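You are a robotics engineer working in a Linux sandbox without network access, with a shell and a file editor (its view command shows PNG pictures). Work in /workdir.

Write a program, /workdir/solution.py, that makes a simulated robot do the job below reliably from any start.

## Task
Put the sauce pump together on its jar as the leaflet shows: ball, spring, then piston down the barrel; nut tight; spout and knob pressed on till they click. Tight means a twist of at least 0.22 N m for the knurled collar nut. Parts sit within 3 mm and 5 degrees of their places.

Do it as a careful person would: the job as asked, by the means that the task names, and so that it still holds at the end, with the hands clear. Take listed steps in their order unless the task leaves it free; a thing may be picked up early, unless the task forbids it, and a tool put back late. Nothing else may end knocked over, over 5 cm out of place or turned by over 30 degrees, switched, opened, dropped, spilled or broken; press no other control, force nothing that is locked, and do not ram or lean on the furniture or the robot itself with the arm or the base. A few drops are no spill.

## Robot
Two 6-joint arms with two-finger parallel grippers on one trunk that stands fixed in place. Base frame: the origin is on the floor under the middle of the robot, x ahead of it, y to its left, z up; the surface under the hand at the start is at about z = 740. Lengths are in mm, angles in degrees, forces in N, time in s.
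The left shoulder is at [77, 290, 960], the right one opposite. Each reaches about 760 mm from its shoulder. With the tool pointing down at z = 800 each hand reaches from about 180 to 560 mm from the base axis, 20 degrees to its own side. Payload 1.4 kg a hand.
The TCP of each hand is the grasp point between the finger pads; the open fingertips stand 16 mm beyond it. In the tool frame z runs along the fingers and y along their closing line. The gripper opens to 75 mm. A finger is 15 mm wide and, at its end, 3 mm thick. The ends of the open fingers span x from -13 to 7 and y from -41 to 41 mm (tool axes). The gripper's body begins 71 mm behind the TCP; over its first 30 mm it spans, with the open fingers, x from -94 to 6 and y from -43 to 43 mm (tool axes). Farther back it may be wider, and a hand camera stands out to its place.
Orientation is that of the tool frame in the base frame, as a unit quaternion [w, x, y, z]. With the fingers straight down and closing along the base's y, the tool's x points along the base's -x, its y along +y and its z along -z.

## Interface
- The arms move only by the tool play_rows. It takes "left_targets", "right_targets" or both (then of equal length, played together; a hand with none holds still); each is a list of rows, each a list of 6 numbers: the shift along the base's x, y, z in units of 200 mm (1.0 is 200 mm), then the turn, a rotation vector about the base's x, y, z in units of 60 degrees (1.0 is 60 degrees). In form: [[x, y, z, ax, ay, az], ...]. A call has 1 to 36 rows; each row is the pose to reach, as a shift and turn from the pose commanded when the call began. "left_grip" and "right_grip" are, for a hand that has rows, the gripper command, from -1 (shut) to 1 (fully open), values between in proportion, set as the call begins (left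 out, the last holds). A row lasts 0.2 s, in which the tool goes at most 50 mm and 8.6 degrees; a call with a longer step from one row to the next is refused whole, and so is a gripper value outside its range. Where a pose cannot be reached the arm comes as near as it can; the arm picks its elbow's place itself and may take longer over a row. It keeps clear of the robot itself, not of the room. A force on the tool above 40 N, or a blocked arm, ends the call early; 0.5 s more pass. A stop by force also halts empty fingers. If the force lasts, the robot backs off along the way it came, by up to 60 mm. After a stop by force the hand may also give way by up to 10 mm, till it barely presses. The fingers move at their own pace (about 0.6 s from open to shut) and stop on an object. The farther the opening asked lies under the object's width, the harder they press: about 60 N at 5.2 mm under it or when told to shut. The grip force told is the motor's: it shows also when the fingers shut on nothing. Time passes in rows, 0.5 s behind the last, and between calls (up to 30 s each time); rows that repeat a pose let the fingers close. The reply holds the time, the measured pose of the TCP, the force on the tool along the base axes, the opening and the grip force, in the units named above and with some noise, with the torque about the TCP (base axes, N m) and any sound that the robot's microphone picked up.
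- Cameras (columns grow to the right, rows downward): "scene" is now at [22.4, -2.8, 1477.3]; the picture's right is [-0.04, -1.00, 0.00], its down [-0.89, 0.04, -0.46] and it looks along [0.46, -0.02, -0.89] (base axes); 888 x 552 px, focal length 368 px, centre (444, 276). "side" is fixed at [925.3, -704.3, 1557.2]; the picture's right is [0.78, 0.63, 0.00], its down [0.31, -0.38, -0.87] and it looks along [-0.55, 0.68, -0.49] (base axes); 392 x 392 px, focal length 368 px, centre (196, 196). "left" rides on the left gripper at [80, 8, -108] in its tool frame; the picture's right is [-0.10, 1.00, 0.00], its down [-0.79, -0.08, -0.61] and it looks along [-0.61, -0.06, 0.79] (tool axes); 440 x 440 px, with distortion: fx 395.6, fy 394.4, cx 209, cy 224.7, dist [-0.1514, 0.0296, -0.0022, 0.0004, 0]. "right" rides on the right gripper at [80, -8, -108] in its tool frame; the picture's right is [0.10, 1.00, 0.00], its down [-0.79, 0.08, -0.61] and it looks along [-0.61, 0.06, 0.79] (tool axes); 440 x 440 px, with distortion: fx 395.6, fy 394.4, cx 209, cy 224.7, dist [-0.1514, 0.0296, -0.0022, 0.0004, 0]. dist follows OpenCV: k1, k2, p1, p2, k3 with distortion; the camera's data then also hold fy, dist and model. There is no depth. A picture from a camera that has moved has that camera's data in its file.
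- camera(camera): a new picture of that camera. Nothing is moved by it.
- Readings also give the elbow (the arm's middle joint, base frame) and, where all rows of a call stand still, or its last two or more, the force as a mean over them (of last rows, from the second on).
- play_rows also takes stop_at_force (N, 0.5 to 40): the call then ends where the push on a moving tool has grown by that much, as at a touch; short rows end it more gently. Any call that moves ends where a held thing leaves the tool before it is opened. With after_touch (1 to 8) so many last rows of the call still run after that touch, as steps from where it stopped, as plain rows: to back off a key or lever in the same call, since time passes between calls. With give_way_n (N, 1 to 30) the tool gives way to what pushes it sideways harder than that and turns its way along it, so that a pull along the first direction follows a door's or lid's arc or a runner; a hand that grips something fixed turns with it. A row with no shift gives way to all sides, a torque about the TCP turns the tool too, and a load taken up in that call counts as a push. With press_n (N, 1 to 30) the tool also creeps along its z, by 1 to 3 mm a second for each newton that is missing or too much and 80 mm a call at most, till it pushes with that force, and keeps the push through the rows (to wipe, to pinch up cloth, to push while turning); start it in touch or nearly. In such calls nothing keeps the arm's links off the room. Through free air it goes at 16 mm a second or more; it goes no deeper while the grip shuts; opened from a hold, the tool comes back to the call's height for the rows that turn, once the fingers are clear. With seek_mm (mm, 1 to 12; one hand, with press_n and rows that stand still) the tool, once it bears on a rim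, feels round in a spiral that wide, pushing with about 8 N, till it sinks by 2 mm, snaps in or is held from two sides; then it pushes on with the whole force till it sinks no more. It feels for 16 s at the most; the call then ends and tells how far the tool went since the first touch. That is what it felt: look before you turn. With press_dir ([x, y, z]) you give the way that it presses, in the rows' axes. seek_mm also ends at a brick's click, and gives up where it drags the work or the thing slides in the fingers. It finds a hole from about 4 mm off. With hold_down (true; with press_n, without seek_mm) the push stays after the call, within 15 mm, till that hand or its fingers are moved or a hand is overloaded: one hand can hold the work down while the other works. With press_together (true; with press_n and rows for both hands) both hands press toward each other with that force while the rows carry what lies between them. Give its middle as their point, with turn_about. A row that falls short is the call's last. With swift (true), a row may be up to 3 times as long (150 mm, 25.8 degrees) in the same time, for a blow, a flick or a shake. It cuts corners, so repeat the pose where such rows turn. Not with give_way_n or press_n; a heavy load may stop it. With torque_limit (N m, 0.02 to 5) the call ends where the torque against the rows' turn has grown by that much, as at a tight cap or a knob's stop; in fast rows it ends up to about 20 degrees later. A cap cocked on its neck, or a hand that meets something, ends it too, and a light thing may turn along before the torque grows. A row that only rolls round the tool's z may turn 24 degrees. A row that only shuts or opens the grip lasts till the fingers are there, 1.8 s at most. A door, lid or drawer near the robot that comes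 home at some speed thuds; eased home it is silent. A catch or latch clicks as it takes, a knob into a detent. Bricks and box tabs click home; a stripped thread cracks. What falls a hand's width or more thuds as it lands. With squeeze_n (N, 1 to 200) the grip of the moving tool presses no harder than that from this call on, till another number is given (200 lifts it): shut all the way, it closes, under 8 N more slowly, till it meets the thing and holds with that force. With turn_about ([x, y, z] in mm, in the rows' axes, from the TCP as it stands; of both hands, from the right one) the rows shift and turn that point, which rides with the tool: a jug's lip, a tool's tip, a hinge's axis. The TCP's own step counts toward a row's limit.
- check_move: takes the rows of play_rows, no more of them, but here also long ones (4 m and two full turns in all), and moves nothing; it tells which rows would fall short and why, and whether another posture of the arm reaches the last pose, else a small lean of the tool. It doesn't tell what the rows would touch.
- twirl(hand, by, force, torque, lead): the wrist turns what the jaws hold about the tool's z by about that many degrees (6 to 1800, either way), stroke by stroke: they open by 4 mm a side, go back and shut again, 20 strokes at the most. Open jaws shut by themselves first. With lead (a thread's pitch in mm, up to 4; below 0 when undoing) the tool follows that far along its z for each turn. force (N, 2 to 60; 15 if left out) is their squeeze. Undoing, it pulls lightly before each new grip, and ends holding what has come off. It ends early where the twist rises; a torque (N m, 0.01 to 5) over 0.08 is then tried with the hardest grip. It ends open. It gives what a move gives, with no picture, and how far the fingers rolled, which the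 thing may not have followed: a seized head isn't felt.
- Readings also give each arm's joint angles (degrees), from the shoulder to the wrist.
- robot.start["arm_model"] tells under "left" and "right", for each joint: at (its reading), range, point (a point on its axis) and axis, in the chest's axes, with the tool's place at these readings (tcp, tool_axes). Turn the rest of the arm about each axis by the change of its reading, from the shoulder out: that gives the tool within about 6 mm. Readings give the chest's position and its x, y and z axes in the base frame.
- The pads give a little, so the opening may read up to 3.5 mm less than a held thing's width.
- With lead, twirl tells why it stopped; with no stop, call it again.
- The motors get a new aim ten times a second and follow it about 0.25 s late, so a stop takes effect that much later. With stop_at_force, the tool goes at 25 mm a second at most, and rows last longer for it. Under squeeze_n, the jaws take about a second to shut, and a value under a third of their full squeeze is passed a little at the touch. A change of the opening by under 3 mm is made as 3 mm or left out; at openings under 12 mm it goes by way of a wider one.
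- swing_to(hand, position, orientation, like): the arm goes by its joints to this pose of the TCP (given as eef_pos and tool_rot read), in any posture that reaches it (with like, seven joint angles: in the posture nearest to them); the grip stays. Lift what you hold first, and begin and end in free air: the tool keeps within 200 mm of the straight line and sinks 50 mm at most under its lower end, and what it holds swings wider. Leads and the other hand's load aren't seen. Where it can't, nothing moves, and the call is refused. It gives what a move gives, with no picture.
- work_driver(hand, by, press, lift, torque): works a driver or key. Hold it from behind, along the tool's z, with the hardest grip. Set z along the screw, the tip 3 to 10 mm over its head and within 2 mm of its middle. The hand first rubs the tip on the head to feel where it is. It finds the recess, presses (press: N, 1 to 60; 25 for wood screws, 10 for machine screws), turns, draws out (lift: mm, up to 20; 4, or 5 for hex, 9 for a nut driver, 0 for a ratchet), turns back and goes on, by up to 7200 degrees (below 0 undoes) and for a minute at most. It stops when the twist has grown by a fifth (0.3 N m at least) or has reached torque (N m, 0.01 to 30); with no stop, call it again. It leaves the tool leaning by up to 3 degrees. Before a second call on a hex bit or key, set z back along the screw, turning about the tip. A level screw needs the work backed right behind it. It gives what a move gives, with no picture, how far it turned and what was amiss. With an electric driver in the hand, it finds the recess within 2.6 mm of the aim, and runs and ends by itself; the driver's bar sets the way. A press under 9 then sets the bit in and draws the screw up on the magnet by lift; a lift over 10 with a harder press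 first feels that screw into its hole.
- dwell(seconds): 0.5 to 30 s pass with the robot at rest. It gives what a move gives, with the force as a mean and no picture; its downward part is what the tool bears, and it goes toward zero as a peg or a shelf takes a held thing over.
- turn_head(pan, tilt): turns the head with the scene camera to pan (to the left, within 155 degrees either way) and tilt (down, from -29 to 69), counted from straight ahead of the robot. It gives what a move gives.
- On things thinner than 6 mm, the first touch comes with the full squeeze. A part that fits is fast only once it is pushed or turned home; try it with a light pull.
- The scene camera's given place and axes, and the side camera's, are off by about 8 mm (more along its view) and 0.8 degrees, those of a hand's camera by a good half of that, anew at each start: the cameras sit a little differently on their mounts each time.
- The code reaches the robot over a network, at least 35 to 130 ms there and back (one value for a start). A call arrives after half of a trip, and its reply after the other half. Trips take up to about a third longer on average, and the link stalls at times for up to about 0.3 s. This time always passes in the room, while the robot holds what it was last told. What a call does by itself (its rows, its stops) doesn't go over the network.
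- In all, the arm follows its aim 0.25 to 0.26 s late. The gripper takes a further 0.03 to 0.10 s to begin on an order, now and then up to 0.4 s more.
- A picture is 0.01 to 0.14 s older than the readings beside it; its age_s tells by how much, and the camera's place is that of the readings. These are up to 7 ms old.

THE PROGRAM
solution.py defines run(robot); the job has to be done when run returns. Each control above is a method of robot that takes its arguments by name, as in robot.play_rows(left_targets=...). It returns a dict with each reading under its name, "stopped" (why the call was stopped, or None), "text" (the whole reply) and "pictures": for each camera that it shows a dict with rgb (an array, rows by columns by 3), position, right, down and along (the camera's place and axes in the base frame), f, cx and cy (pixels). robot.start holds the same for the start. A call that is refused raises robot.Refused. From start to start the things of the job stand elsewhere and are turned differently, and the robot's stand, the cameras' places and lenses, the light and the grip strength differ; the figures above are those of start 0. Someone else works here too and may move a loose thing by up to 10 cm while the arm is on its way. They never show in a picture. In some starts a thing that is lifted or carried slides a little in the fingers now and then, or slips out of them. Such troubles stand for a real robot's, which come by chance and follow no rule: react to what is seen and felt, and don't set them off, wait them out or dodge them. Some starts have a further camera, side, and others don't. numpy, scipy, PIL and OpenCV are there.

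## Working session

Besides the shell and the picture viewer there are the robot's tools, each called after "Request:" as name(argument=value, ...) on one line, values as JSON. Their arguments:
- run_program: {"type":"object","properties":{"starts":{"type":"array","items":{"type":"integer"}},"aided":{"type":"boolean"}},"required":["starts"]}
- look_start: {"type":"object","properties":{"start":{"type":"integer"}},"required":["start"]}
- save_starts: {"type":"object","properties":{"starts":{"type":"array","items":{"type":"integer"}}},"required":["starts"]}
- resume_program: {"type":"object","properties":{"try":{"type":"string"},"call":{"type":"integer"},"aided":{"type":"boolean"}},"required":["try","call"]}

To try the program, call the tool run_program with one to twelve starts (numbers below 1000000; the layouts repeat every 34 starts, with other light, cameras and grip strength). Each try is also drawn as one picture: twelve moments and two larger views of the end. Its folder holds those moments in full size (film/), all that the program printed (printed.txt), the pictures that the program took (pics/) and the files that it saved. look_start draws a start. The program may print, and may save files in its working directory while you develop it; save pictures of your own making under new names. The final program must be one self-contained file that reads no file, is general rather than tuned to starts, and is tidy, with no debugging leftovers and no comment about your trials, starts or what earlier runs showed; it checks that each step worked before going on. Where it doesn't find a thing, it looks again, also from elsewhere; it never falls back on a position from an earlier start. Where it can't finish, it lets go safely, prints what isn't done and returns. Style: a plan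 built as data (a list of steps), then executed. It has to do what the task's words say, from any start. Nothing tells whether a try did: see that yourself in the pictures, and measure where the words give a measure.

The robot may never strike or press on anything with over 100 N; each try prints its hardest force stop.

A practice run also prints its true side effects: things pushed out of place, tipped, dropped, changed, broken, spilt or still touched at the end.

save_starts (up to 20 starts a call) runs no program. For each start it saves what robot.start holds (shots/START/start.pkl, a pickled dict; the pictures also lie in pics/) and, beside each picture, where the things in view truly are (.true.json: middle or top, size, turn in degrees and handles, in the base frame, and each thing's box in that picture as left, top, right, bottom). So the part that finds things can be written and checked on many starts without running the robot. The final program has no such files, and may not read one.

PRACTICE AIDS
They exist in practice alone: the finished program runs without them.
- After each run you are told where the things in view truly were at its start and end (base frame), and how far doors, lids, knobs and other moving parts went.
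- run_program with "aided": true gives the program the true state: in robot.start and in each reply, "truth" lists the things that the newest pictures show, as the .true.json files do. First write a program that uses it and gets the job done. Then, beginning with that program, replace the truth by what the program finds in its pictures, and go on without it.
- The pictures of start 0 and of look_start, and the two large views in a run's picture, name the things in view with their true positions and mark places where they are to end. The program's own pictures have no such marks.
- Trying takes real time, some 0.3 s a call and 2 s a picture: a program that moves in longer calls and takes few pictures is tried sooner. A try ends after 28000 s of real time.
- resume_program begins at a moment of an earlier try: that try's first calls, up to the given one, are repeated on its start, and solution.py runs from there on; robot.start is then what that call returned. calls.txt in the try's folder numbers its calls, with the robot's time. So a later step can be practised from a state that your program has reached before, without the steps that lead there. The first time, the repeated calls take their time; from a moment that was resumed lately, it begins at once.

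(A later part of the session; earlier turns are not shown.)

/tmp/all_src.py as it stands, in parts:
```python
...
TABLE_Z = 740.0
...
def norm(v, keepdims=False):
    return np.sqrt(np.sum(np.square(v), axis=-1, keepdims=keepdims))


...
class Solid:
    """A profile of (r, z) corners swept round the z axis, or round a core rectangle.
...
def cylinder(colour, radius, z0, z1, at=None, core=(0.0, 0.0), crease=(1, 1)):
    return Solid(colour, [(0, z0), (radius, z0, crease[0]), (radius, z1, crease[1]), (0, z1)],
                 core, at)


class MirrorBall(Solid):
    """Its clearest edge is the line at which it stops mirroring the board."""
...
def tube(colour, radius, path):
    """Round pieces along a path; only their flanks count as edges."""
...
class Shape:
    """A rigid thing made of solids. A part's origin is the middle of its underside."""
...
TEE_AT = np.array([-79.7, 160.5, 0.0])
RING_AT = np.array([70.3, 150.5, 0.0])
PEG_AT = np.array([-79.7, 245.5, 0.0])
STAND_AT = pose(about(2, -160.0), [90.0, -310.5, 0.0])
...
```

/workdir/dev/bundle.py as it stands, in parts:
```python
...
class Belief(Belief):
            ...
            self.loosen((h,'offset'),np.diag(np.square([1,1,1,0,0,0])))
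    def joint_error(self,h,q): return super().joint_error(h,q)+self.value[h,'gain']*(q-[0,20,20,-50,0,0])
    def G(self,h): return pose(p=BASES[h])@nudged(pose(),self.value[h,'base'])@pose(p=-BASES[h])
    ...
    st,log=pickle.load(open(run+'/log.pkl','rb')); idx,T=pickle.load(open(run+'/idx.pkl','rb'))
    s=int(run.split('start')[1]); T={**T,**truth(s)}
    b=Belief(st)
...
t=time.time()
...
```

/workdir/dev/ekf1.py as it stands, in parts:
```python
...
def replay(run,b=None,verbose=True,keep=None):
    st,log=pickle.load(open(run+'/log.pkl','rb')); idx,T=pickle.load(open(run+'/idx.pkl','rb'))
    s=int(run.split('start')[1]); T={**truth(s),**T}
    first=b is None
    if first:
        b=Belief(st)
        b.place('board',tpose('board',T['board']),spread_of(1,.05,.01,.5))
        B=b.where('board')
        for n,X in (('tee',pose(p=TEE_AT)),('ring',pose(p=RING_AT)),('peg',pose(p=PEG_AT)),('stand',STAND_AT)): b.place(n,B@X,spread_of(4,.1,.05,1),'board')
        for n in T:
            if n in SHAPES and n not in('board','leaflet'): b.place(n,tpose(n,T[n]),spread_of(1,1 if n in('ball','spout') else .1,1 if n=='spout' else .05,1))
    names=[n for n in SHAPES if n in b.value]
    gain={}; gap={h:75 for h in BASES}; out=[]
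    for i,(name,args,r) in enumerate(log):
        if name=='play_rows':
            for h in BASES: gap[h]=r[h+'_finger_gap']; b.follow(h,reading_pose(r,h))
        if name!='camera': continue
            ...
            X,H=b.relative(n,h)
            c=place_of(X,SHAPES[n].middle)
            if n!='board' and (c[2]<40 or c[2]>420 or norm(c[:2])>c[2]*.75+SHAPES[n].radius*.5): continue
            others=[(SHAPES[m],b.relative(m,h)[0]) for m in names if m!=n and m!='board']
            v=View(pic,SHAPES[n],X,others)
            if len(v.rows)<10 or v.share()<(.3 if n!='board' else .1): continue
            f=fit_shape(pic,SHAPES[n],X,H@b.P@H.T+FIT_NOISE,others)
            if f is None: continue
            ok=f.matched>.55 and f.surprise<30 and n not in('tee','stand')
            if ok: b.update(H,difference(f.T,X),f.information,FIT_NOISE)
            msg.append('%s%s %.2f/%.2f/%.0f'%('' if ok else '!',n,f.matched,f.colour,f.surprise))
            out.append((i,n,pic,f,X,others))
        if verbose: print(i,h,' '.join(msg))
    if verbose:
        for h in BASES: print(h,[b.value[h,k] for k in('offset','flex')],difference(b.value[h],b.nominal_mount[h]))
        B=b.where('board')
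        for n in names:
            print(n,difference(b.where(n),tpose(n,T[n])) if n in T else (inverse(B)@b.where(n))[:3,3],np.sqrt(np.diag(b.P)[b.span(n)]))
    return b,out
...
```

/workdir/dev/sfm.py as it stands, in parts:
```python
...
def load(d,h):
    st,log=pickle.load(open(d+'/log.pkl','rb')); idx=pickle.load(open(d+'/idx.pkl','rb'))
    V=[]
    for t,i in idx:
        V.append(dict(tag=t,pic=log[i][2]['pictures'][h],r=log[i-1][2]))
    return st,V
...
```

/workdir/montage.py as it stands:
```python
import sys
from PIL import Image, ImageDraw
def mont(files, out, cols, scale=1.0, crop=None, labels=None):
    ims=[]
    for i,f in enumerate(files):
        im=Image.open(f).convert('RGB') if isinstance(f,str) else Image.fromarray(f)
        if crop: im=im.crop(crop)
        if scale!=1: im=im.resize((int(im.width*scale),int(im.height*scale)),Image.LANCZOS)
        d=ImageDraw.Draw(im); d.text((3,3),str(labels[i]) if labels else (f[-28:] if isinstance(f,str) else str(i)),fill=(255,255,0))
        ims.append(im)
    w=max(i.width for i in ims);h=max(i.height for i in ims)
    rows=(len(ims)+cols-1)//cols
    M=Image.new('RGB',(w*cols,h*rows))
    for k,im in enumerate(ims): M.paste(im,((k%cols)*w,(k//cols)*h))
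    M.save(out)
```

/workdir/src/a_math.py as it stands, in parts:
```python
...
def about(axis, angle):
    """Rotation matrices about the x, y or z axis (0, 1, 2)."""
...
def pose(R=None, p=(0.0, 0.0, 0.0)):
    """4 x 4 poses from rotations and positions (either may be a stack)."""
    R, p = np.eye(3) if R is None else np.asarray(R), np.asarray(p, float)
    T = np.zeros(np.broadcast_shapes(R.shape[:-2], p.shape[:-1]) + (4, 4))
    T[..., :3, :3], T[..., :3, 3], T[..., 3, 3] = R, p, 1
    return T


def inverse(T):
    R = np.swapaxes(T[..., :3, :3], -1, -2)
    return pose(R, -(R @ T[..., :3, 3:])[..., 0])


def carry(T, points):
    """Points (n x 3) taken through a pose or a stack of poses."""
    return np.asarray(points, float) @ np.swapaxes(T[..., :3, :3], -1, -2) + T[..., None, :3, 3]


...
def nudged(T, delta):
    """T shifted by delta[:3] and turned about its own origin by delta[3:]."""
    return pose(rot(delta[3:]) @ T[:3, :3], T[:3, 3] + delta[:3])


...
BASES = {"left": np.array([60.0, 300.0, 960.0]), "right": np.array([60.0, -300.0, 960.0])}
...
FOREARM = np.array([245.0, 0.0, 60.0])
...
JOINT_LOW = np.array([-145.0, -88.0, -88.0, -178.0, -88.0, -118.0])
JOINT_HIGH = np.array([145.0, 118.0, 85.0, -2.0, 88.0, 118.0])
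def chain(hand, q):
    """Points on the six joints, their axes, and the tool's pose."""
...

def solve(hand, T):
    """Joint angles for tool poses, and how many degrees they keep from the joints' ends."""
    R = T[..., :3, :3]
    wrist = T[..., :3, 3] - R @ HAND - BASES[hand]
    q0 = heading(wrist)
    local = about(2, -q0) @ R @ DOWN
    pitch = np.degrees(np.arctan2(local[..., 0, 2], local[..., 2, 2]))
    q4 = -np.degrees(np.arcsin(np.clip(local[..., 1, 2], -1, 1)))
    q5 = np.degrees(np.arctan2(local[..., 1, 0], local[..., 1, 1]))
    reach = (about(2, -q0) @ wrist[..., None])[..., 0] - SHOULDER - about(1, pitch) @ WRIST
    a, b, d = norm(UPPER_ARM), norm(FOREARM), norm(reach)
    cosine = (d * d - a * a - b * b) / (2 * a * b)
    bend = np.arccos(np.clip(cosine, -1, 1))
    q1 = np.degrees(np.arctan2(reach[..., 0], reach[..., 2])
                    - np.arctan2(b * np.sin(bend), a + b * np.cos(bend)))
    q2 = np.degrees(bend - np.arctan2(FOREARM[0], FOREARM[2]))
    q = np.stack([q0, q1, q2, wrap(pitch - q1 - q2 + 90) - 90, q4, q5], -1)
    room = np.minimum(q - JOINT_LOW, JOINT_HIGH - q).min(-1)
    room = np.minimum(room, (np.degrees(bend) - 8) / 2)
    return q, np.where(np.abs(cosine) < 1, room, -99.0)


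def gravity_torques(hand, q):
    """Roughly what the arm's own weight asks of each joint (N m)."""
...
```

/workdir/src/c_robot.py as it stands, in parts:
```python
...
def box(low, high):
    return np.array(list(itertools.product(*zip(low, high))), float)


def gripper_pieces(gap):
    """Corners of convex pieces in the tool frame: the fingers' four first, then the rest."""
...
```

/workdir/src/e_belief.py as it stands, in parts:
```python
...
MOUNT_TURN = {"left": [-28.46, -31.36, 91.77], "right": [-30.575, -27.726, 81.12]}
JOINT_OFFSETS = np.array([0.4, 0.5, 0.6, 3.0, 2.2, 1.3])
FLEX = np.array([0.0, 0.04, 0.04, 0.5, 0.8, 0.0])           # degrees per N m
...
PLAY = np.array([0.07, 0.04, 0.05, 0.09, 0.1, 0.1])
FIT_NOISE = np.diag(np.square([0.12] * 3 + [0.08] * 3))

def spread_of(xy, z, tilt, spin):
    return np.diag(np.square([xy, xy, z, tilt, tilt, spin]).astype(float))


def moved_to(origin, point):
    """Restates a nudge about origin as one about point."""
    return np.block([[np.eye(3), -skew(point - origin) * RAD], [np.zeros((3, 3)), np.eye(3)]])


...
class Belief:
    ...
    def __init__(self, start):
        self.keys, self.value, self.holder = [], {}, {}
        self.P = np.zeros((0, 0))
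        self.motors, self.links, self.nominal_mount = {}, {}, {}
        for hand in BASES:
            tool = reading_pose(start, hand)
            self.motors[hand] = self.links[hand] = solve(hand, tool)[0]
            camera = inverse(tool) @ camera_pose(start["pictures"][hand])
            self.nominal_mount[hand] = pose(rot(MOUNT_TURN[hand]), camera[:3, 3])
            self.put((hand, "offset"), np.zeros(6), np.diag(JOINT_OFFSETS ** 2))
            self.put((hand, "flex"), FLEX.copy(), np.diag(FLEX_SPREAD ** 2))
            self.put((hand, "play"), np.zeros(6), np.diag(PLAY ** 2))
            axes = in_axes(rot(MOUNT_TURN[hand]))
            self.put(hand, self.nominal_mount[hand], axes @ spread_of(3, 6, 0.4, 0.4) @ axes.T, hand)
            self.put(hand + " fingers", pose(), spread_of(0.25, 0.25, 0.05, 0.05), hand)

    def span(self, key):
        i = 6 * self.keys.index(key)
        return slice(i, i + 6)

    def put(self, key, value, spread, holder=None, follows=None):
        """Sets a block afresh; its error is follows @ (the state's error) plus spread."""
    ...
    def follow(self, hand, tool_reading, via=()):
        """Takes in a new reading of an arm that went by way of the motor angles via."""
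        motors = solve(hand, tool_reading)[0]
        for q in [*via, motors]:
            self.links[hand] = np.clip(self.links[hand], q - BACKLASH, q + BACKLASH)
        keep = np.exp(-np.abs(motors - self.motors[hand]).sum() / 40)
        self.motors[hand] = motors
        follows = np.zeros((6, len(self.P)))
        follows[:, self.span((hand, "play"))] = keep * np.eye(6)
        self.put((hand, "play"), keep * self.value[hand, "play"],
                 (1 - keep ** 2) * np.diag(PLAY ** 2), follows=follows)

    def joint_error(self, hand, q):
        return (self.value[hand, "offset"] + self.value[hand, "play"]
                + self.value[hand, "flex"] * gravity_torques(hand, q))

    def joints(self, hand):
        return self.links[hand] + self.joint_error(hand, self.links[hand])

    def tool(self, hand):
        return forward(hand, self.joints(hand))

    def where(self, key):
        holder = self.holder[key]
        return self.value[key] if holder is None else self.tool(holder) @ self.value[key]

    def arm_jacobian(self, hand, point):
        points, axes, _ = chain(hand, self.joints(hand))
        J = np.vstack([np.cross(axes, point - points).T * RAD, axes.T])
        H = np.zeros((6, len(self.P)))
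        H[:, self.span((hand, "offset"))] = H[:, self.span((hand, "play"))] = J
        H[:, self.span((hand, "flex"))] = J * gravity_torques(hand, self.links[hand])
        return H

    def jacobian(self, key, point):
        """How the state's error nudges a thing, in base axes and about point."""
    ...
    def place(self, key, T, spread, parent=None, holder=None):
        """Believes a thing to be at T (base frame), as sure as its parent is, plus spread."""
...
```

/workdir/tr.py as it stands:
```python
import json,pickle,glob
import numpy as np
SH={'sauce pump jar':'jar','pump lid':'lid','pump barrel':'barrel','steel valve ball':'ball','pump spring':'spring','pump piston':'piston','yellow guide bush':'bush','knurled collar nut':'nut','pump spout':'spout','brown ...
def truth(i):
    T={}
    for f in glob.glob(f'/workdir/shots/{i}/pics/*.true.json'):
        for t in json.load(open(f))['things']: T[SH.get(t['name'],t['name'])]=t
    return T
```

```bash
cd /workdir
python3 - <<'E'
s=open('src/e_belief.py').read()
a=s.index("JOINT_OFFSETS ="); b=s.index("FIT_NOISE =")
s=s[:a]+'''JOINT_OFFSETS = np.array([0.5, 0.5, 0.45, 3.0, 2.2, 1.8])
FLEX = np.array([0.0, 0.04, 0.045, 0.55, 0.82, 0.0])        # degrees per N m
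FLEX_SPREAD = np.array([0.0, 0.015, 0.015, 0.2, 0.15, 0.0])
BACKLASH = np.array([0.14, 0.0, 0.0, 0.0, 0.02, 0.06])
PLAY = np.array([0.07, 0.03, 0.04, 0.09, 0.09, 0.08])
BASE_ERROR = np.array([0.0, 0.0, 0.0, 0.0, -1.0, 0.0])
# The readings are trimmed to be about right at the fingertips, so an offset in
# the wrist comes with a contrary one of the arm's base.
TRIM = np.zeros((6, 6))
TRIM[[0, 2, 1, 5], [3, 3, 4, 4]] = 4.2, -0.65, -0.8, -0.3
'''+s[b:]
s=s.replace('''            self.put((hand, "flex"),''','''            follows = np.zeros((6, len(self.P)))
            follows[:, self.span((hand, "offset"))] = TRIM
            self.put((hand, "base"), BASE_ERROR, spread_of(3, 2.5, 0.45, 0.05), follows=follows)
            self.put((hand, "flex"),''')
a=s.index("    def joint_error("); b=s.index("    def where(")
s=s[:a]+'''    def joint_error(self, hand, q):
        return (self.value[hand, "offset"] + self.value[hand, "play"]
                + self.value[hand, "flex"] * gravity_torques(hand, q))

    def base_error(self, hand):
        return nudged(pose(p=BASES[hand]), self.value[hand, "base"]) @ pose(p=-BASES[hand])

    def arm_at(self, hand, motors):
        """Points on the joints, their axes and the tool's pose, as they truly are."""
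        points, axes, T = chain(hand, motors + self.joint_error(hand, motors))
        G = self.base_error(hand)
        return carry(G, points), axes @ G[:3, :3].T, G @ T

    def tool(self, hand):
        return self.arm_at(hand, self.links[hand])[2]

    def motors_for(self, hand, T):
        """Motor angles that truly bring the tool to T, and their room to the joints' ends."""
        q, room = solve(hand, inverse(self.base_error(hand)) @ T)
        q = q - self.joint_error(hand, q - self.value[hand, "offset"])
        return q, np.minimum(room, room_of(q))

'''+s[b:]
s=s.replace('''        points, axes, _ = chain(hand, self.joints(hand))
''','''        points, axes, _ = self.arm_at(hand, self.links[hand])
''').replace('''* gravity_torques(hand, self.links[hand])
        return H''','''* gravity_torques(hand, self.links[hand])
        H[:, self.span((hand, "base"))] = moved_to(BASES[hand], point)
        return H''')
open('src/e_belief.py','w').write(s)

s=open('src/a_math.py').read()
s=s.replace('''    room = np.minimum(q - JOINT_LOW, JOINT_HIGH - q).min(-1)
    room = np.minimum(room, (np.degrees(bend) - 8) / 2)
    return q, np.where(np.abs(cosine) < 1, room, -99.0)
''','''    return q, np.where(np.abs(cosine) < 1, room_of(q), -99.0)
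''')
s=s.replace('''def solve(hand, T):
    """Joint angles for tool poses, and how many degrees they keep from the joints' ends."""''','''def room_of(q):
    """How many degrees joint angles keep from the joints' ends and from a stretched elbow."""
    bend = q[..., 2] + np.degrees(np.arctan2(FOREARM[0], FOREARM[2]))
    return np.minimum(np.minimum(q - JOINT_LOW, JOINT_HIGH - q).min(-1), (bend - 8) / 2)


def solve(hand, T):
    """Joint angles for tool poses, and their room."""''')
open('src/a_math.py','w').write(s)
E
cat > src/c_parts.py <<'E'
# ---------------------------------------------------------------- the things

SHAPES = {
    "board": Shape(cylinder("green", 15, -10, 0, core=(135, 405), crease=(0, 1)), turns=1),
    "ring": Shape(Solid("white", [(17, 0, -1), (27, 0, 0), (27, 28), (18.5, 28, 0), (17, 26)])),
    "peg": Shape(Solid("white", [(0, 0), (8, 0, 0), (7.8, 18, 0), (6, 22), (0, 22)])),
    "tee": Shape(Solid("white", [(0, 0), (12, 0, 0), (7, 12.7, 0.3), (7, 18.5, -1), (0, 14.5)])),
    "stand": Shape(
        Solid("steel", [(0, 0), (16, 0, 0), (13, 10, -1), (5, 10, -1), (5, 22, -1), (0, 22)]),
        cylinder("steel", 1, 0, 25.5, at=pose(p=[60, 0, 0]), core=(3, 11), crease=(0, 1)), turns=1),
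    "leaflet": Shape(
        cylinder("white", 1, -2, 0, core=(150, 209), crease=(0, 1),
                 at=pose(about(1, -61.0), [73, 0, 132])), turns=1),
    "jar": Shape(
        Solid("steel", [(0, 16), (8, 16, -1), (8, 120), (4.2, 120, -1), (4.2, 16.5, -1), (0, 16.5)],
              core=(57, 42)),
        Solid("black", [(0, 16.5), (5.8, 16.5, -1), (5.8, 120, -1), (5.7, 120), (5.7, 18, -1), (0, 18)],
              core=(55.4, 40.4)),
        cylinder("black", 8, 0, 16, core=(56.8, 41.8)), turns=2),
    "lid": Shape(
        cylinder("steel", 8.5, 8, 12, core=(58.4, 43.4), crease=(0, 1)),
        Solid("steel", [(0.1, 0, -1), (5, 0, -1), (5, 8, -1), (0.1, 8, -1)], core=(55, 40)),
        Solid("steel", [(17, 12, -1), (22, 12, 0.3), (21, 32), (17.3, 32)]), turns=2),
    "barrel": Shape(
        Solid("white", [(4, 0, -1), (13, 0, 0), (16, 5, 0), (16, 100, 0), (21, 100, 0.5),
                        (21, 109.4, 0.7), (13.6, 110, 0.7), (13, 8, -1), (4, 4, -1)])),
    "ball": Shape(MirrorBall(7.5)),
    "spring": Shape(cylinder("wire", 11.5, 0.5, 63.7, crease=(0, 0))),
    "piston": Shape(
        Solid("blue", [(0, 0), (10.7, 0, 0), (11.8, 1.5, 0), (11.8, 14), (0, 14)]),
        Solid("steel", [(0, 14), (6, 14, 0.5), (6, 84, 0), (4.5, 87, 0.5), (0, 87)])),
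    "bush": Shape(
        Solid("yellow", [(6.3, 0), (12.3, 0, 0), (12.3, 6.5, 0), (20.4, 6.5, 0.3), (20.5, 11.2),
                         (10.4, 11.3, 0.5), (10.5, 22.8, 0.3), (9, 24.3, 0.3), (6.3, 24.3)])),
    "nut": Shape(
        Solid("black", [(23, 0), (27.7, 0, 0), (27.9, 31), (11.1, 31), (11.1, 27, -1), (23, 27, -1)])),
    "spout": Shape(
        Solid("white", [(6, 0, -1), (12.9, 0, 0.3), (13, 29), (5.2, 30, 0.5), (4.2, 39, 0.7), (0, 39),
                        (0, 14), (6, 14, -1)]),
        *tube("white", 5.1, [(13, 0, 22), (78, 0, 21), (87.5, 0, 14), (91, 0, 0)]), turns=1),
    "knob": Shape(
        Solid("brown", [(5, 0), (17.7, 0, 0), (17.9, 14.2, 0.3), (15, 19.6, 0.5), (0, 19.6), (0, 10),
                        (5, 10, -1)])),
}

# What is fixed on the board, in the board's frame.
FIXTURES = {
    "ring": pose(p=[70, 150, 0]),
    "peg": pose(p=[-80, 245, 0]),
    "tee": pose(p=[-80, 160, 0]),
    "stand": pose(about(2, -160.0), [90, -310, 0]),
}
# Parts that are kept on a fixture, and their pose on it.
KEPT = {"ball": ("tee", pose(p=[0, 0, 14.5])), "spout": ("stand", pose(p=[0, 0, 10]))}


E
python3 - <<'E'
import re
s=open('/workdir/dev/ekf1.py').read()
s=s.replace("for n,X in (('tee',pose(p=TEE_AT)),('ring',pose(p=RING_AT)),('peg',pose(p=PEG_AT)),('stand',STAND_AT)): b.place(n,B@X,spread_of(4,.1,.05,1),'board')","for n,X in FIXTURES.items(): b.place(n,B@X,spread_of(.2,.1,.05,.2),'board')").replace(" and n not in('tee','stand')"," and n not in('ball',)").replace("T={**truth(s),**T}","T={**T,**truth(s)}")
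s=s.replace("for k in('offset','flex')","for k in('offset','base')")
open('/workdir/dev/ekf1.py','w').write(s)
E
python3 dev/ekf1.py runs/008_start15 | cut -c1-200; python3 - <<'E'
import sys; sys.path.insert(0,'/workdir')
from tr import truth
for s in range(34):
    T=truth(s)
    print(s,'board',T['board']['centre'][:2],T['board']['yaw'],[(n,t['centre'],t['size'],t['yaw'],t['tilt'],t['foot_top_z']) for n,t in T.items() if t['tilt']>3 and n!='leaflet'])  if any(t['tilt']>3 and n!='leaflet' for n,t in T.items()) else 0
E
```

```text
1 left fingers 0.91 0.99 2.6
1 left lid 0.89/0.77/3 barrel 0.84/0.67/3 bush 0.81/0.99/1 ring 0.89/0.68/1 !ball 0.87/0.66/0 peg 0.87/0.83/2 board 0.89/0.74/2 tee 0.84/0.92/2
3 left fingers 0.93 0.99 1.5
5 left fingers 0.91 0.99 0.8
7 left fingers 0.88 0.99 0.5
11 left fingers 0.90 0.99 1.0
11 left lid 0.90/0.77/2 barrel 0.84/0.64/1 bush 0.80/0.99/0 ring 0.90/0.66/0 !ball 0.86/0.68/0 peg 0.87/0.83/0 board 0.89/0.75/1 tee 0.85/0.92/0
13 right fingers 0.90 0.99 4.2
13 right jar 0.92/0.45/1 spout 0.85/0.82/2
15 right fingers 0.85 0.99 2.1
17 right fingers 0.91 0.99 1.9
19 right fingers 0.88 0.99 1.3
23 right fingers 0.90 0.99 0.6
23 right jar 0.92/0.40/0 nut 0.90/0.49/0 spout 0.85/0.81/0
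27 left jar 0.89/0.62/5
31 left jar 0.88/0.69/6 piston 0.87/0.51/1
35 left fingers 0.91 0.99 0.4
35 left jar 0.91/0.71/3 ring 0.91/0.69/3
39 left jar 0.92/0.70/5
43 left ring 0.94/0.99/2 spring 0.85/0.99/1
47 left ring 0.91/0.68/1 spring 0.82/0.99/0
51 left bush 0.88/0.89/1 ring 0.91/0.46/2 !spring 0.53/0.99/0 board 0.85/0.53/1
55 left fingers 0.94 0.99 0.6
55 left lid 0.90/0.48/1 bush 0.87/0.98/1 ring 0.92/0.43/1 spring 0.83/0.99/0 board 0.86/0.63/2
59 left ring 0.91/0.54/1 spring 0.84/0.98/2
63 left bush 0.87/0.90/3 !ball 0.84/0.61/1 peg 0.90/0.70/3 tee 0.83/0.87/2
70 left fingers 0.62 0.52 0.7
70 left barrel 0.89/0.51/11 bush 0.84/0.80/2 !ball 0.00/0.95/0 !peg 0.53/0.97/1
74 left bush 0.92/0.88/0 !ball 0.87/0.68/2 peg 0.89/0.87/7 tee 0.81/0.03/0
78 left lid 0.91/0.82/2
82 left lid 0.87/0.80/2
86 left lid 0.87/0.86/0
90 left fingers 0.93 0.99 0.8
90 left lid 0.89/0.72/2
94 left lid 0.86/0.85/2
98 left barrel 0.89/0.17/2 !ball 0.81/0.59/0 peg 0.81/0.58/0 board 0.91/0.42/5 tee 0.75/0.67/0
104 left barrel 0.70/0.23/6 ring 0.88/0.63/0 !ball 0.82/0.57/0 !board 0.03/0.42/0 tee 0.87/0.84/0
108 left barrel 0.91/0.22/1 bush 0.83/0.99/2 !ball 0.84/0.70/2 tee 0.88/0.90/1
112 left bush 0.89/0.97/2 !ball 0.82/0.74/3 tee 0.86/0.88/2
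116 left bush 0.88/0.97/0 ring 0.88/0.39/1 !ball 0.79/0.61/1 peg 0.86/0.59/3 tee 0.86/0.63/1
122 left barrel 0.88/0.19/2 bush 0.84/0.98/1 ring 0.91/0.69/2 board 0.92/0.73/3 tee 0.78/0.79/2
126 left bush 0.88/0.98/0 ring 0.92/0.54/1 !ball 0.86/0.59/4 tee 0.86/0.83/0
133 right spout 0.80/0.72/2 piston 0.91/0.65/2 stand 0.85/0.78/5
137 right spout 0.89/0.71/2 piston 0.91/0.62/1 knob 0.86/0.15/0 stand 0.81/0.80/1
141 right spout 0.76/0.70/2 piston 0.90/0.68/2 board 0.86/0.68/4 stand 0.77/0.88/0
145 right fingers 0.93 0.99 0.1
145 right jar 0.86/0.37/2 spout 0.84/0.67/5 piston 0.83/0.70/2 board 0.87/0.63/2 stand 0.81/0.70/2
149 right nut 0.79/0.97/2
164 right spout 0.86/0.79/4 knob 0.90/0.25/2 stand 0.75/0.54/2
168 right spout 0.88/0.79/1 knob 0.83/0.46/2 board 0.86/0.41/1 stand 0.71/0.47/2
172 right piston 0.87/0.46/1 knob 0.86/0.26/0 board 0.87/0.48/3 stand 0.83/0.46/1
176 right knob 0.83/0.54/1 board 0.88/0.48/0 stand 0.80/0.72/0
180 right fingers 0.94 0.99 0.3
180 right spout 0.82/0.91/3 knob 0.79/0.64/1 board 0.85/0.63/0 stand 0.82/0.93/6
184 right spout 0.85/0.79/3 knob 0.84/0.28/3 stand 0.81/0.69/2
188 right spout 0.82/0.71/1 knob 0.86/0.26/0 board 0.86/0.53/1 stand 0.84/0.73/4
192 right spout 0.86/0.83/1 piston 0.84/0.32/0 knob 0.86/0.12/1 board 0.87/0.74/4 stand 0.85/0.64/1
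196 right spout 0.81/0.54/3 piston 0.85/0.56/1 knob 0.87/0.60/1 board 0.89/0.57/1 stand 0.81/0.81/2
200 right fingers 0.94 0.99 0.1
200 right spout 0.77/0.76/0 piston 0.90/0.53/2 knob 0.88/0.41/0 board 0.86/0.70/0 stand 0.81/0.89/2
left [array([-0.15,  0.22,  0.42,  3.5 ,  1.54,  0.62]), array([16.75, -0.44, -4.04,  0.17, -1.21, -0.47])] [2.07 3.78 2.15 0.3  0.03 0.17]
right [array([-0.03,  0.12,  0.28, -0.01,  0.22, -1.32]), array([ 0.97, -0.98, -1.38, -0.08, -1.18, -0.07])] [ 6.47 -1.63 -7.6   0.36  0.43  0.19]
board [0.26 0.38 0.03 0.   0.   0.49] [0.33 0.33 0.04 0.01 0.01 0.07]
ring [ 70.17 150.1   -0.01] [0.41 0.33 0.09 0.05 0.05 0.21]
peg [-79.91 245.     0.07] [0.48 0.36 0.11 0.05 0.05 0.21]
tee [-79.82 160.03   0.07] [0.4  0.36 0.09 0.05 0.05 0.21]
stand [  90.17 -309.94    0.02] [0.44 0.34 0.09 0.05 0.04 0.09]
jar [-0.32  0.2  -0.09  0.01  0.06 -0.04] [0.35 0.35 0.09 0.04 0.04 0.09]
lid [-0.3  -0.02 -0.   -0.03 -0.    0.12] [0.6  0.36 0.09 0.04 0.04 0.1 ]
barrel [-0.44 -0.38  0.01  0.02 -0.   -0.08] [0.36 0.39 0.09 0.04 0.04 0.96]
ball [0. 0. 0. 0. 0. 0.] [1.   1.   1.   0.05 0.05 1.  ]
spring [ 0.48 -0.1   0.01  0.01 -0.01  0.01] [0.43 0.38 0.09 0.05 0.05 1.  ]
piston [-0.01  0.31  0.11  0.   -0.01 -0.07] [0.39 0.35 0.08 0.04 0.05 0.99]
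bush [ 0.28 -0.24 -0.09 -0.01 -0.04  0.25] [0.39 0.33 0.08 0.05 0.05 0.95]
nut [ 0.12  0.16  0.02  0.01 -0.   -0.03] [0.46 0.43 0.1  0.05 0.05 0.98]
spout [-0.14 -0.33 -0.44 -0.44  1.26  0.53] [0.44 0.34 0.11 0.13 0.1  0.09]
knob [-0.27  0.03 -0.06 -0.   -0.01  0.02] [0.51 0.34 0.08 0.05 0.05 0.99]
24.11446237564087
4 board [393.0, 154.0] -89.0 [('nut', [385.0, -278.0, 763.0], [56.0, 56.0, 31.0], -81.0, 16, [739.0, 786.0])]
5 board [344.0, 54.0] -91.0 [('piston', [531.0, 171.0, 776.0], [24.0, 24.0, 87.0], 16.0, 49, [737.0, 816.0]), ('bush', [181.0, 36.0, 756.0], [41.0, 41.0, 24.0], 1.0, 32, [735.0, 777.0])]
6 board [347.0, 74.0] -90.0 [('bush', [183.0, -39.0, 756.0], [41.0, 41.0, 24.0], 63.0, 31, [731.0, 780.0])]
7 board [395.0, 150.0] -90.0 [('spring', [577.0, 349.0, 751.0], [23.0, 22.0, 64.0], 90.0, 90, [737.0, 766.0])]
8 board [345.0, 100.0] -90.0 [('bush', [509.0, -134.0, 756.0], [41.0, 41.0, 24.0], 139.0, 31, [731.0, 781.0])]
9 board [454.0, 90.0] -91.0 [('spring', [274.0, 306.0, 751.0], [23.0, 22.0, 64.0], -95.0, 90, [737.0, 766.0]), ('knob', [383.0, -336.0, 758.0], [36.0, 36.0, 20.0], -25.0, 31, [737.0, 779.0])]
11 board [459.0, 6.0] -87.0 [('barrel', [666.0, 113.0, 758.0], [42.0, 42.0, 110.0], 105.0, 87, [730.0, 786.0]), ('knob', [407.0, -424.0, 758.0], [36.0, 36.0, 20.0], -175.0, 31, [740.0, 776.0])]
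13 board [407.0, 90.0] -93.0 [('piston', [205.0, 146.0, 748.0], [24.0, 24.0, 87.0], 94.0, 97, [726.0, 770.0]), ('nut', [264.0, -337.0, 762.0], [56.0, 56.0, 31.0], -160.0, 16, [738.0, 787.0])]Traceback (most recent call last):
  File "<stdin>", line 5, in <module>
KeyError: 'board'
```

```bash
cd /workdir && ls -la src dev
python3 - <<'E'
import sys; sys.path.insert(0,'/workdir')
from tr import truth
for s in range(34):
    T=truth(s)
    L=[(n,t['centre'],t['yaw'],t['tilt']) for n,t in T.items() if t['tilt']>3 and n!='leaflet']
    if L: print(s,'board',T.get('board',{}).get('centre',[0,0])[:2],L)
E
```

```text
dev:
total 88
drwxr-xr-x 2 agent agent  4096 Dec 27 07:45 .
drwxr-xr-x 9 agent agent  4096 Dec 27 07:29 ..
-rw-r--r-- 1 agent agent  4760 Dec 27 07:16 base.py
-rw-r--r-- 1 agent agent 10340 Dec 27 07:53 bundle.py
-rw-r--r-- 1 agent agent  2976 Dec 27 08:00 ekf1.py
-rw-r--r-- 1 agent agent  4672 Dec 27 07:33 fingerfit.py
-rw-r--r-- 1 agent agent  1514 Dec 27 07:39 lib.py
-rw-r--r-- 1 agent agent   642 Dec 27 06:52 p1.py
-rw-r--r-- 1 agent agent  1305 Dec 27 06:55 p2.py
-rw-r--r-- 1 agent agent   995 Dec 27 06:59 p3.py
-rw-r--r-- 1 agent agent  1757 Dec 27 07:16 p4.py
-rw-r--r-- 1 agent agent  1081 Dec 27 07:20 p5.py
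-rw-r--r-- 1 agent agent   825 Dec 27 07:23 p6.py
-rw-r--r-- 1 agent agent  1314 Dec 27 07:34 p7.py
-rw-r--r-- 1 agent agent  2069 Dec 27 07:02 sfm.py
-rw-r--r-- 1 agent agent  3047 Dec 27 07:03 sfm2.py
-rw-r--r-- 1 agent agent  2576 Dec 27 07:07 sfm3.py
-rw-r--r-- 1 agent agent   827 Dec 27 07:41 show.py

src:
total 60
drwxr-xr-x 2 agent agent  4096 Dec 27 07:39 .
drwxr-xr-x 9 agent agent  4096 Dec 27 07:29 ..
-rw-r--r-- 1 agent agent  7213 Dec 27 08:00 a_math.py
-rw-r--r-- 1 agent agent 10419 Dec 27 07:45 b_shapes.py
-rw-r--r-- 1 agent agent  3091 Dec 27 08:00 c_parts.py
-rw-r--r-- 1 agent agent  2516 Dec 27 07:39 c_robot.py
-rw-r--r-- 1 agent agent 15732 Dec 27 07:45 d_vision.py
-rw-r--r-- 1 agent agent  7610 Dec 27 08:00 e_belief.py
4 board [393.0, 154.0] [('nut', [385.0, -278.0, 763.0], -81.0, 16)]
5 board [344.0, 54.0] [('piston', [531.0, 171.0, 776.0], 16.0, 49), ('bush', [181.0, 36.0, 756.0], 1.0, 32)]
6 board [347.0, 74.0] [('bush', [183.0, -39.0, 756.0], 63.0, 31)]
7 board [395.0, 150.0] [('spring', [577.0, 349.0, 751.0], 90.0, 90)]
8 board [345.0, 100.0] [('bush', [509.0, -134.0, 756.0], 139.0, 31)]
9 board [454.0, 90.0] [('spring', [274.0, 306.0, 751.0], -95.0, 90), ('knob', [383.0, -336.0, 758.0], -25.0, 31)]
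11 board [459.0, 6.0] [('barrel', [666.0, 113.0, 758.0], 105.0, 87), ('knob', [407.0, -424.0, 758.0], -175.0, 31)]
13 board [407.0, 90.0] [('piston', [205.0, 146.0, 748.0], 94.0, 97), ('nut', [264.0, -337.0, 762.0], -160.0, 16)]
14 board [0, 0] [('bush', [332.0, -15.0, 756.0], 20.0, 33)]
16 board [391.0, 110.0] [('piston', [601.0, -14.0, 749.0], 82.0, 95), ('knob', [305.0, -320.0, 756.0], 13.0, 24)]
18 board [0, 0] [('spring', [681.0, 78.0, 751.0], -86.0, 90), ('piston', [712.0, -271.0, 749.0], 76.0, 95)]
20 board [395.0, 50.0] [('knob', [382.0, -380.0, 757.0], -28.0, 25)]
22 board [455.0, -6.0] [('barrel', [670.0, -193.0, 758.0], 83.0, 87), ('bush', [297.0, 120.0, 757.0], 105.0, 36)]
23 board [350.0, 9.0] [('bush', [514.0, 23.0, 756.0], -88.0, 31)]
26 board [396.0, 121.0] [('barrel', [616.0, 29.0, 759.0], 103.0, 87)]
27 board [345.0, 50.0] [('knob', [207.0, -379.0, 757.0], -169.0, 27)]
30 board [495.0, 50.0] [('piston', [712.0, -81.0, 749.0], -97.0, 95)]
32 board [395.0, 100.0] [('piston', [611.0, 184.0, 749.0], -93.0, 95), ('bush', [231.0, 200.0, 756.0], 159.0, 32), ('knob', [265.0, -331.0, 756.0], 123.0, 23)]
33 board [439.0, 90.0] [('piston', [665.0, -36.0, 749.0], -111.0, 95)]
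```

```bash
cd /workdir && cat dev/p6.py && python3 - <<'E'
import pickle,numpy as np,collections,re
m,L=pickle.load(open('/workdir/runs/009_start3/chk.pkl','rb'))
print(len(L)); print(collections.Counter(re.sub(r'[\d.]+','#',t)[:230] for p,t in L).most_common(6)); print(np.array(L[0][0]).shape if not isinstance(L[0][0][0],tuple) else (len(L[0][0]),L[0][0][0]))
E
cat dev/p5.py
```

```text
def run(robot):
    b=B(robot); h='left'; K=Kin(robot.start,h)
    p=np.array([430,100,970.]); R=toolR(-28,22)
    goq(b,K,h,K.ik(p,R)[0],0)
    def sh(tag):
        P,Q=b.pose(h); c,Rc=b.cmd[h]; print(f'{tag:12s}',b.r['time_s'],'p',P-p,'err',P-c,'dq',K.ik(P,Q,q6(b.r,h))[0]-K.ik(c,Rc,q6(b.r,h))[0],'F',b.r[h+'_ft_force'],b.r[h+'_moment'])
    sh('arrive')
    for i in range(3):
        b.call('dwell',seconds=.5); sh('dwell'); pc=b.pic(h); P,Q=b.pose(h); print('    mount',Q.T@(pc['position']-P),pc['position'])
    for ax in (0,1,2):
        for s in (1,1,1,1,1,-1,-1,-1,-1,-1,-1,-1,-1,3):
            d=np.zeros(3); d[ax]=s; b.go(h,b.cmd[h][0]+d); sh(f'ax{ax} {s}')
    for k in range(4):
        b.go(h,p+[0,0,-30]); sh('down'); b.go(h,p,hold=k); sh(f'up hold{k}');  b.call('dwell',seconds=.5); sh('dwell')
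    b.save()
400
[('every row is in reach', 333), ("left hand would fall short: row #, #, #, #, #, # (row #: the arm would meet the robot's body; short by # mm and # degrees; no clear posture reaches the last pose from here)", 5), ("left hand would fall short: row #, #, #, #, # (row #: the arm would meet the robot's body; short by # mm and # degrees; no clear posture reaches the last pose from here)", 5), ("left hand would fall short: row #, # (row #: the arm would meet the robot's body; short by # mm and # degrees; no clear posture reaches the last pose from here; it does with the tool turned by [-#, #, -#] degrees about the base ax", 4), ("left hand would fall short: row # (row #: the arm would meet the robot's body; short by # mm and # degrees; no clear posture reaches the last pose from here; it does with the tool turned by [-#, #, -#] degrees about the base axes)", 4), ("left hand would fall short: row #, #, #, # (row #: the arm would meet the robot's body; short by # mm and # degrees; no clear posture reaches the last pose from here)", 4)]
(30, (array([413.04893253, 111.96688792, 862.3625975 ]), array([[-0.66016471,  0.72816505,  0.18427756],
       [ 0.70135335,  0.68540182, -0.19577491],
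       [-0.26886062,  0.        , -0.96317909]])))
def run(robot):
    b=B(robot); rs=np.random.RandomState(int(robot.start['left_eef_pos'][0]*10)); out=[]
    h='left'; K=Kin(robot.start,h)
    goq(b,K,'left',K.ik(np.array([360,300,960.]),toolR(0,0))[0])
    goq(b,Kin(robot.start,'right'),'right',Kin(robot.start,'right').ik(np.array([260,-550,980.]),toolR(-50,0))[0])
    p0,R0=b.cmd[h]
    while len(out)<400:
        p=np.array([rs.uniform(160,330),rs.uniform(-50,520),rs.uniform(750,1020)])
        R=rv([0,0,azim(h,p)+rs.uniform(-115,115)*(rs.rand()<.7)])@rv([rs.uniform(-25,25)*(rs.rand()<.3),-rs.uniform(-25,45),0])@DOWN
        q,e=K.ik(p,R)
        if e>.5: continue
        a=np.radians(azim(h,p)); far=np.array([60+400*np.cos(a*.6),300+400*np.sin(a*.6),p[2]])
        if K.ik(far,R)[1]>.5: continue
        P=[(far,R)]+[(far+(p-far)*t,R) for t in np.linspace(0,1,30)[1:]]
        r=b.call('check_move',left_targets=[[float(x) for x in np.r_[(p-p0)/200,tov(R@R0.T)/60]] for p,R in P])
        out.append((P,r['text']))
        if len(out)<4: print(r)
    pickle.dump((robot.start['arm_model'],out),open('chk.pkl','wb'))
```

```bash
cd /workdir && cat >> src/c_robot.py <<'E'
class Cloud:
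    """Points on the surface of a piece that moves with the tool."""

    def __init__(self, points, padding=0.0):
        self.points, self.padding = points, padding
        self.centre = (points.min(0) + points.max(0)) / 2
        self.radius = norm(points - self.centre).max() + padding


def hexahedron_cloud(corners, spacing, padding):
    cube = corners.reshape(2, 2, 2, 3)
    steps = [np.linspace(0, 1, int(norm(np.diff(cube, axis=k)).max() / spacing + 2)) for k in range(3)]
    points = np.einsum("ai,bj,ck,ijkx->abcx", *[np.c_[1 - t, t] for t in steps], cube)
    inner = np.zeros(points.shape[:3], bool)
    inner[1:-1, 1:-1, 1:-1] = True
    return Cloud(points[~inner], padding)


def gripper_clouds(gap):
    detail = [(5, 0)] * 2 + [(8, 1)] * 2 + [(15, 3)] * 5
    return [hexahedron_cloud(piece, *d) for piece, d in zip(gripper_pieces(gap), detail)]


class Boxes:
    """The boxes round some pieces, as an obstacle."""

    def __init__(self, pieces):
        self.centres = np.array([(piece.max(0) + piece.min(0)) / 2 for piece in pieces])
        self.halves = np.array([np.ptp(piece, axis=0) / 2 for piece in pieces])

    def distance(self, points):
        d = np.abs(points[..., None, :] - self.centres) - self.halves
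        return (norm(np.maximum(d, 0)) + np.minimum(d.max(-1), 0)).min(-1)


class Balls:
    def __init__(self, centres, radii):
        self.centres, self.radii = centres, radii

    def distance(self, points):
        return (norm(points[..., None, :] - self.centres) - self.radii).min(-1)


# Balls along an arm: from which joint to which, at what share of the way, how large.
LINKS = np.array([(1, 2, t, 46) for t in np.linspace(0, 1, 7)]
                 + [(2, 3, t, 46) for t in np.linspace(1 / 6, 1, 6)] + [(3, 4, 0.5, 42), (3, 4, 1, 42)])
FAR_FROM_HAND = 10  # so many of them, from the shoulder out, can be met by the arm's own hand


def link_balls(points):
    a, b = [points[..., LINKS[:, k].astype(int), :] for k in (0, 1)]
    return a + (b - a) * LINKS[:, 2:3]


TABLE = Boxes([box((100, -900, 600), (1100, 900, TABLE_Z))])
TRUNK = Boxes([box((-300, -520, 600), (145, 520, 870)), box((-60, -50, 870), (50, 50, 1500))]
              + [box(base - [45, 45, 100], base + [45, 45, 0]) for base in BASES.values()])


E
cat > /tmp/a.py <<'E'
exec(open('dev/lib.py').read())
import re
m,L=pickle.load(open('runs/009_start3/chk.pkl','rb'))
cl=gripper_clouds(75); print([len(c.points) for c in cl]); bx=Boxes(gripper_pieces(75))
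good=[];bad=[]
for P,t in L:
    T=pose(np.array([r for p,r in P]),np.array([p for p,r in P])); q,room=solve('left',T); pts=chain('left',q)[0]
    d1=np.array([TRUNK.distance(carry(T,c.points)).min(1)-c.padding for c in cl]).T
    balls=link_balls(pts); d2=bx.distance((balls-T[:,None,:3,3])@T[:,:3,:3])-LINKS[:,3]
    d=np.c_[d1,d2[:,:FAR_FROM_HAND],room]
    if 'every' in t: good.append(d.min(0))
    else:
        k=int(re.search(r'row (\d+)',t).group(1))-1; bad.append((d[k,:-1].min(),d[k,:-1].argmin(),d[k,-1],re.search(r'\(row \d+: ([^;]*)',t).group(1)[-22:],k))
good=np.array(good); print('good: min per piece',good.min(0)); print(np.percentile(good[:,:-1].min(1),[0,5,10,20,30,50]))
bad.sort(key=lambda b:-b[0])
for b in bad[:22]: print('%.0f %d room %.0f %s %d'%b)
E
python3 /tmp/a.py
```

```text
[174, 174, 224, 224, 210, 156, 212, 82, 74]
good: min per piece [  0.93   6.08   6.1    1.27  -4.4   12.96   5.21 -32.69 -12.65 -11.36  -8.39 -16.38  -0.13  23.08  59.3   58.66  31.22  21.14  28.07   1.15]
[-32.69  -7.56  -2.55   9.81  20.03  37.46]
15 1 room 37  meet the robot's body 27
14 1 room 39  meet the robot's body 26
12 2 room 26  meet the robot's body 29
7 2 room 43  meet the robot's body 25
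6 2 room 45  meet the robot's body 28
6 7 room 51  meet the robot's body 28
5 2 room 46  meet the robot's body 25
5 3 room 27  meet the robot's body 26
4 9 room 38  meet the robot's body 26
4 3 room 27  meet the robot's body 24
2 2 room 34  meet the robot's body 27
1 4 room 19  meet the robot's body 24
1 4 room 35  meet the robot's body 24
1 4 room 50  meet the robot's body 19
0 4 room 44  meet the robot's body 20
0 4 room 20  meet the robot's body 29
-0 4 room 32  meet the robot's body 22
-1 7 room 30  meet the robot's body 21
-2 4 room 32  meet the robot's body 25
-2 4 room 22  meet the robot's body 21
-2 7 room 23  meet the robot's body 18
-3 4 room 21  meet the robot's body 20
```

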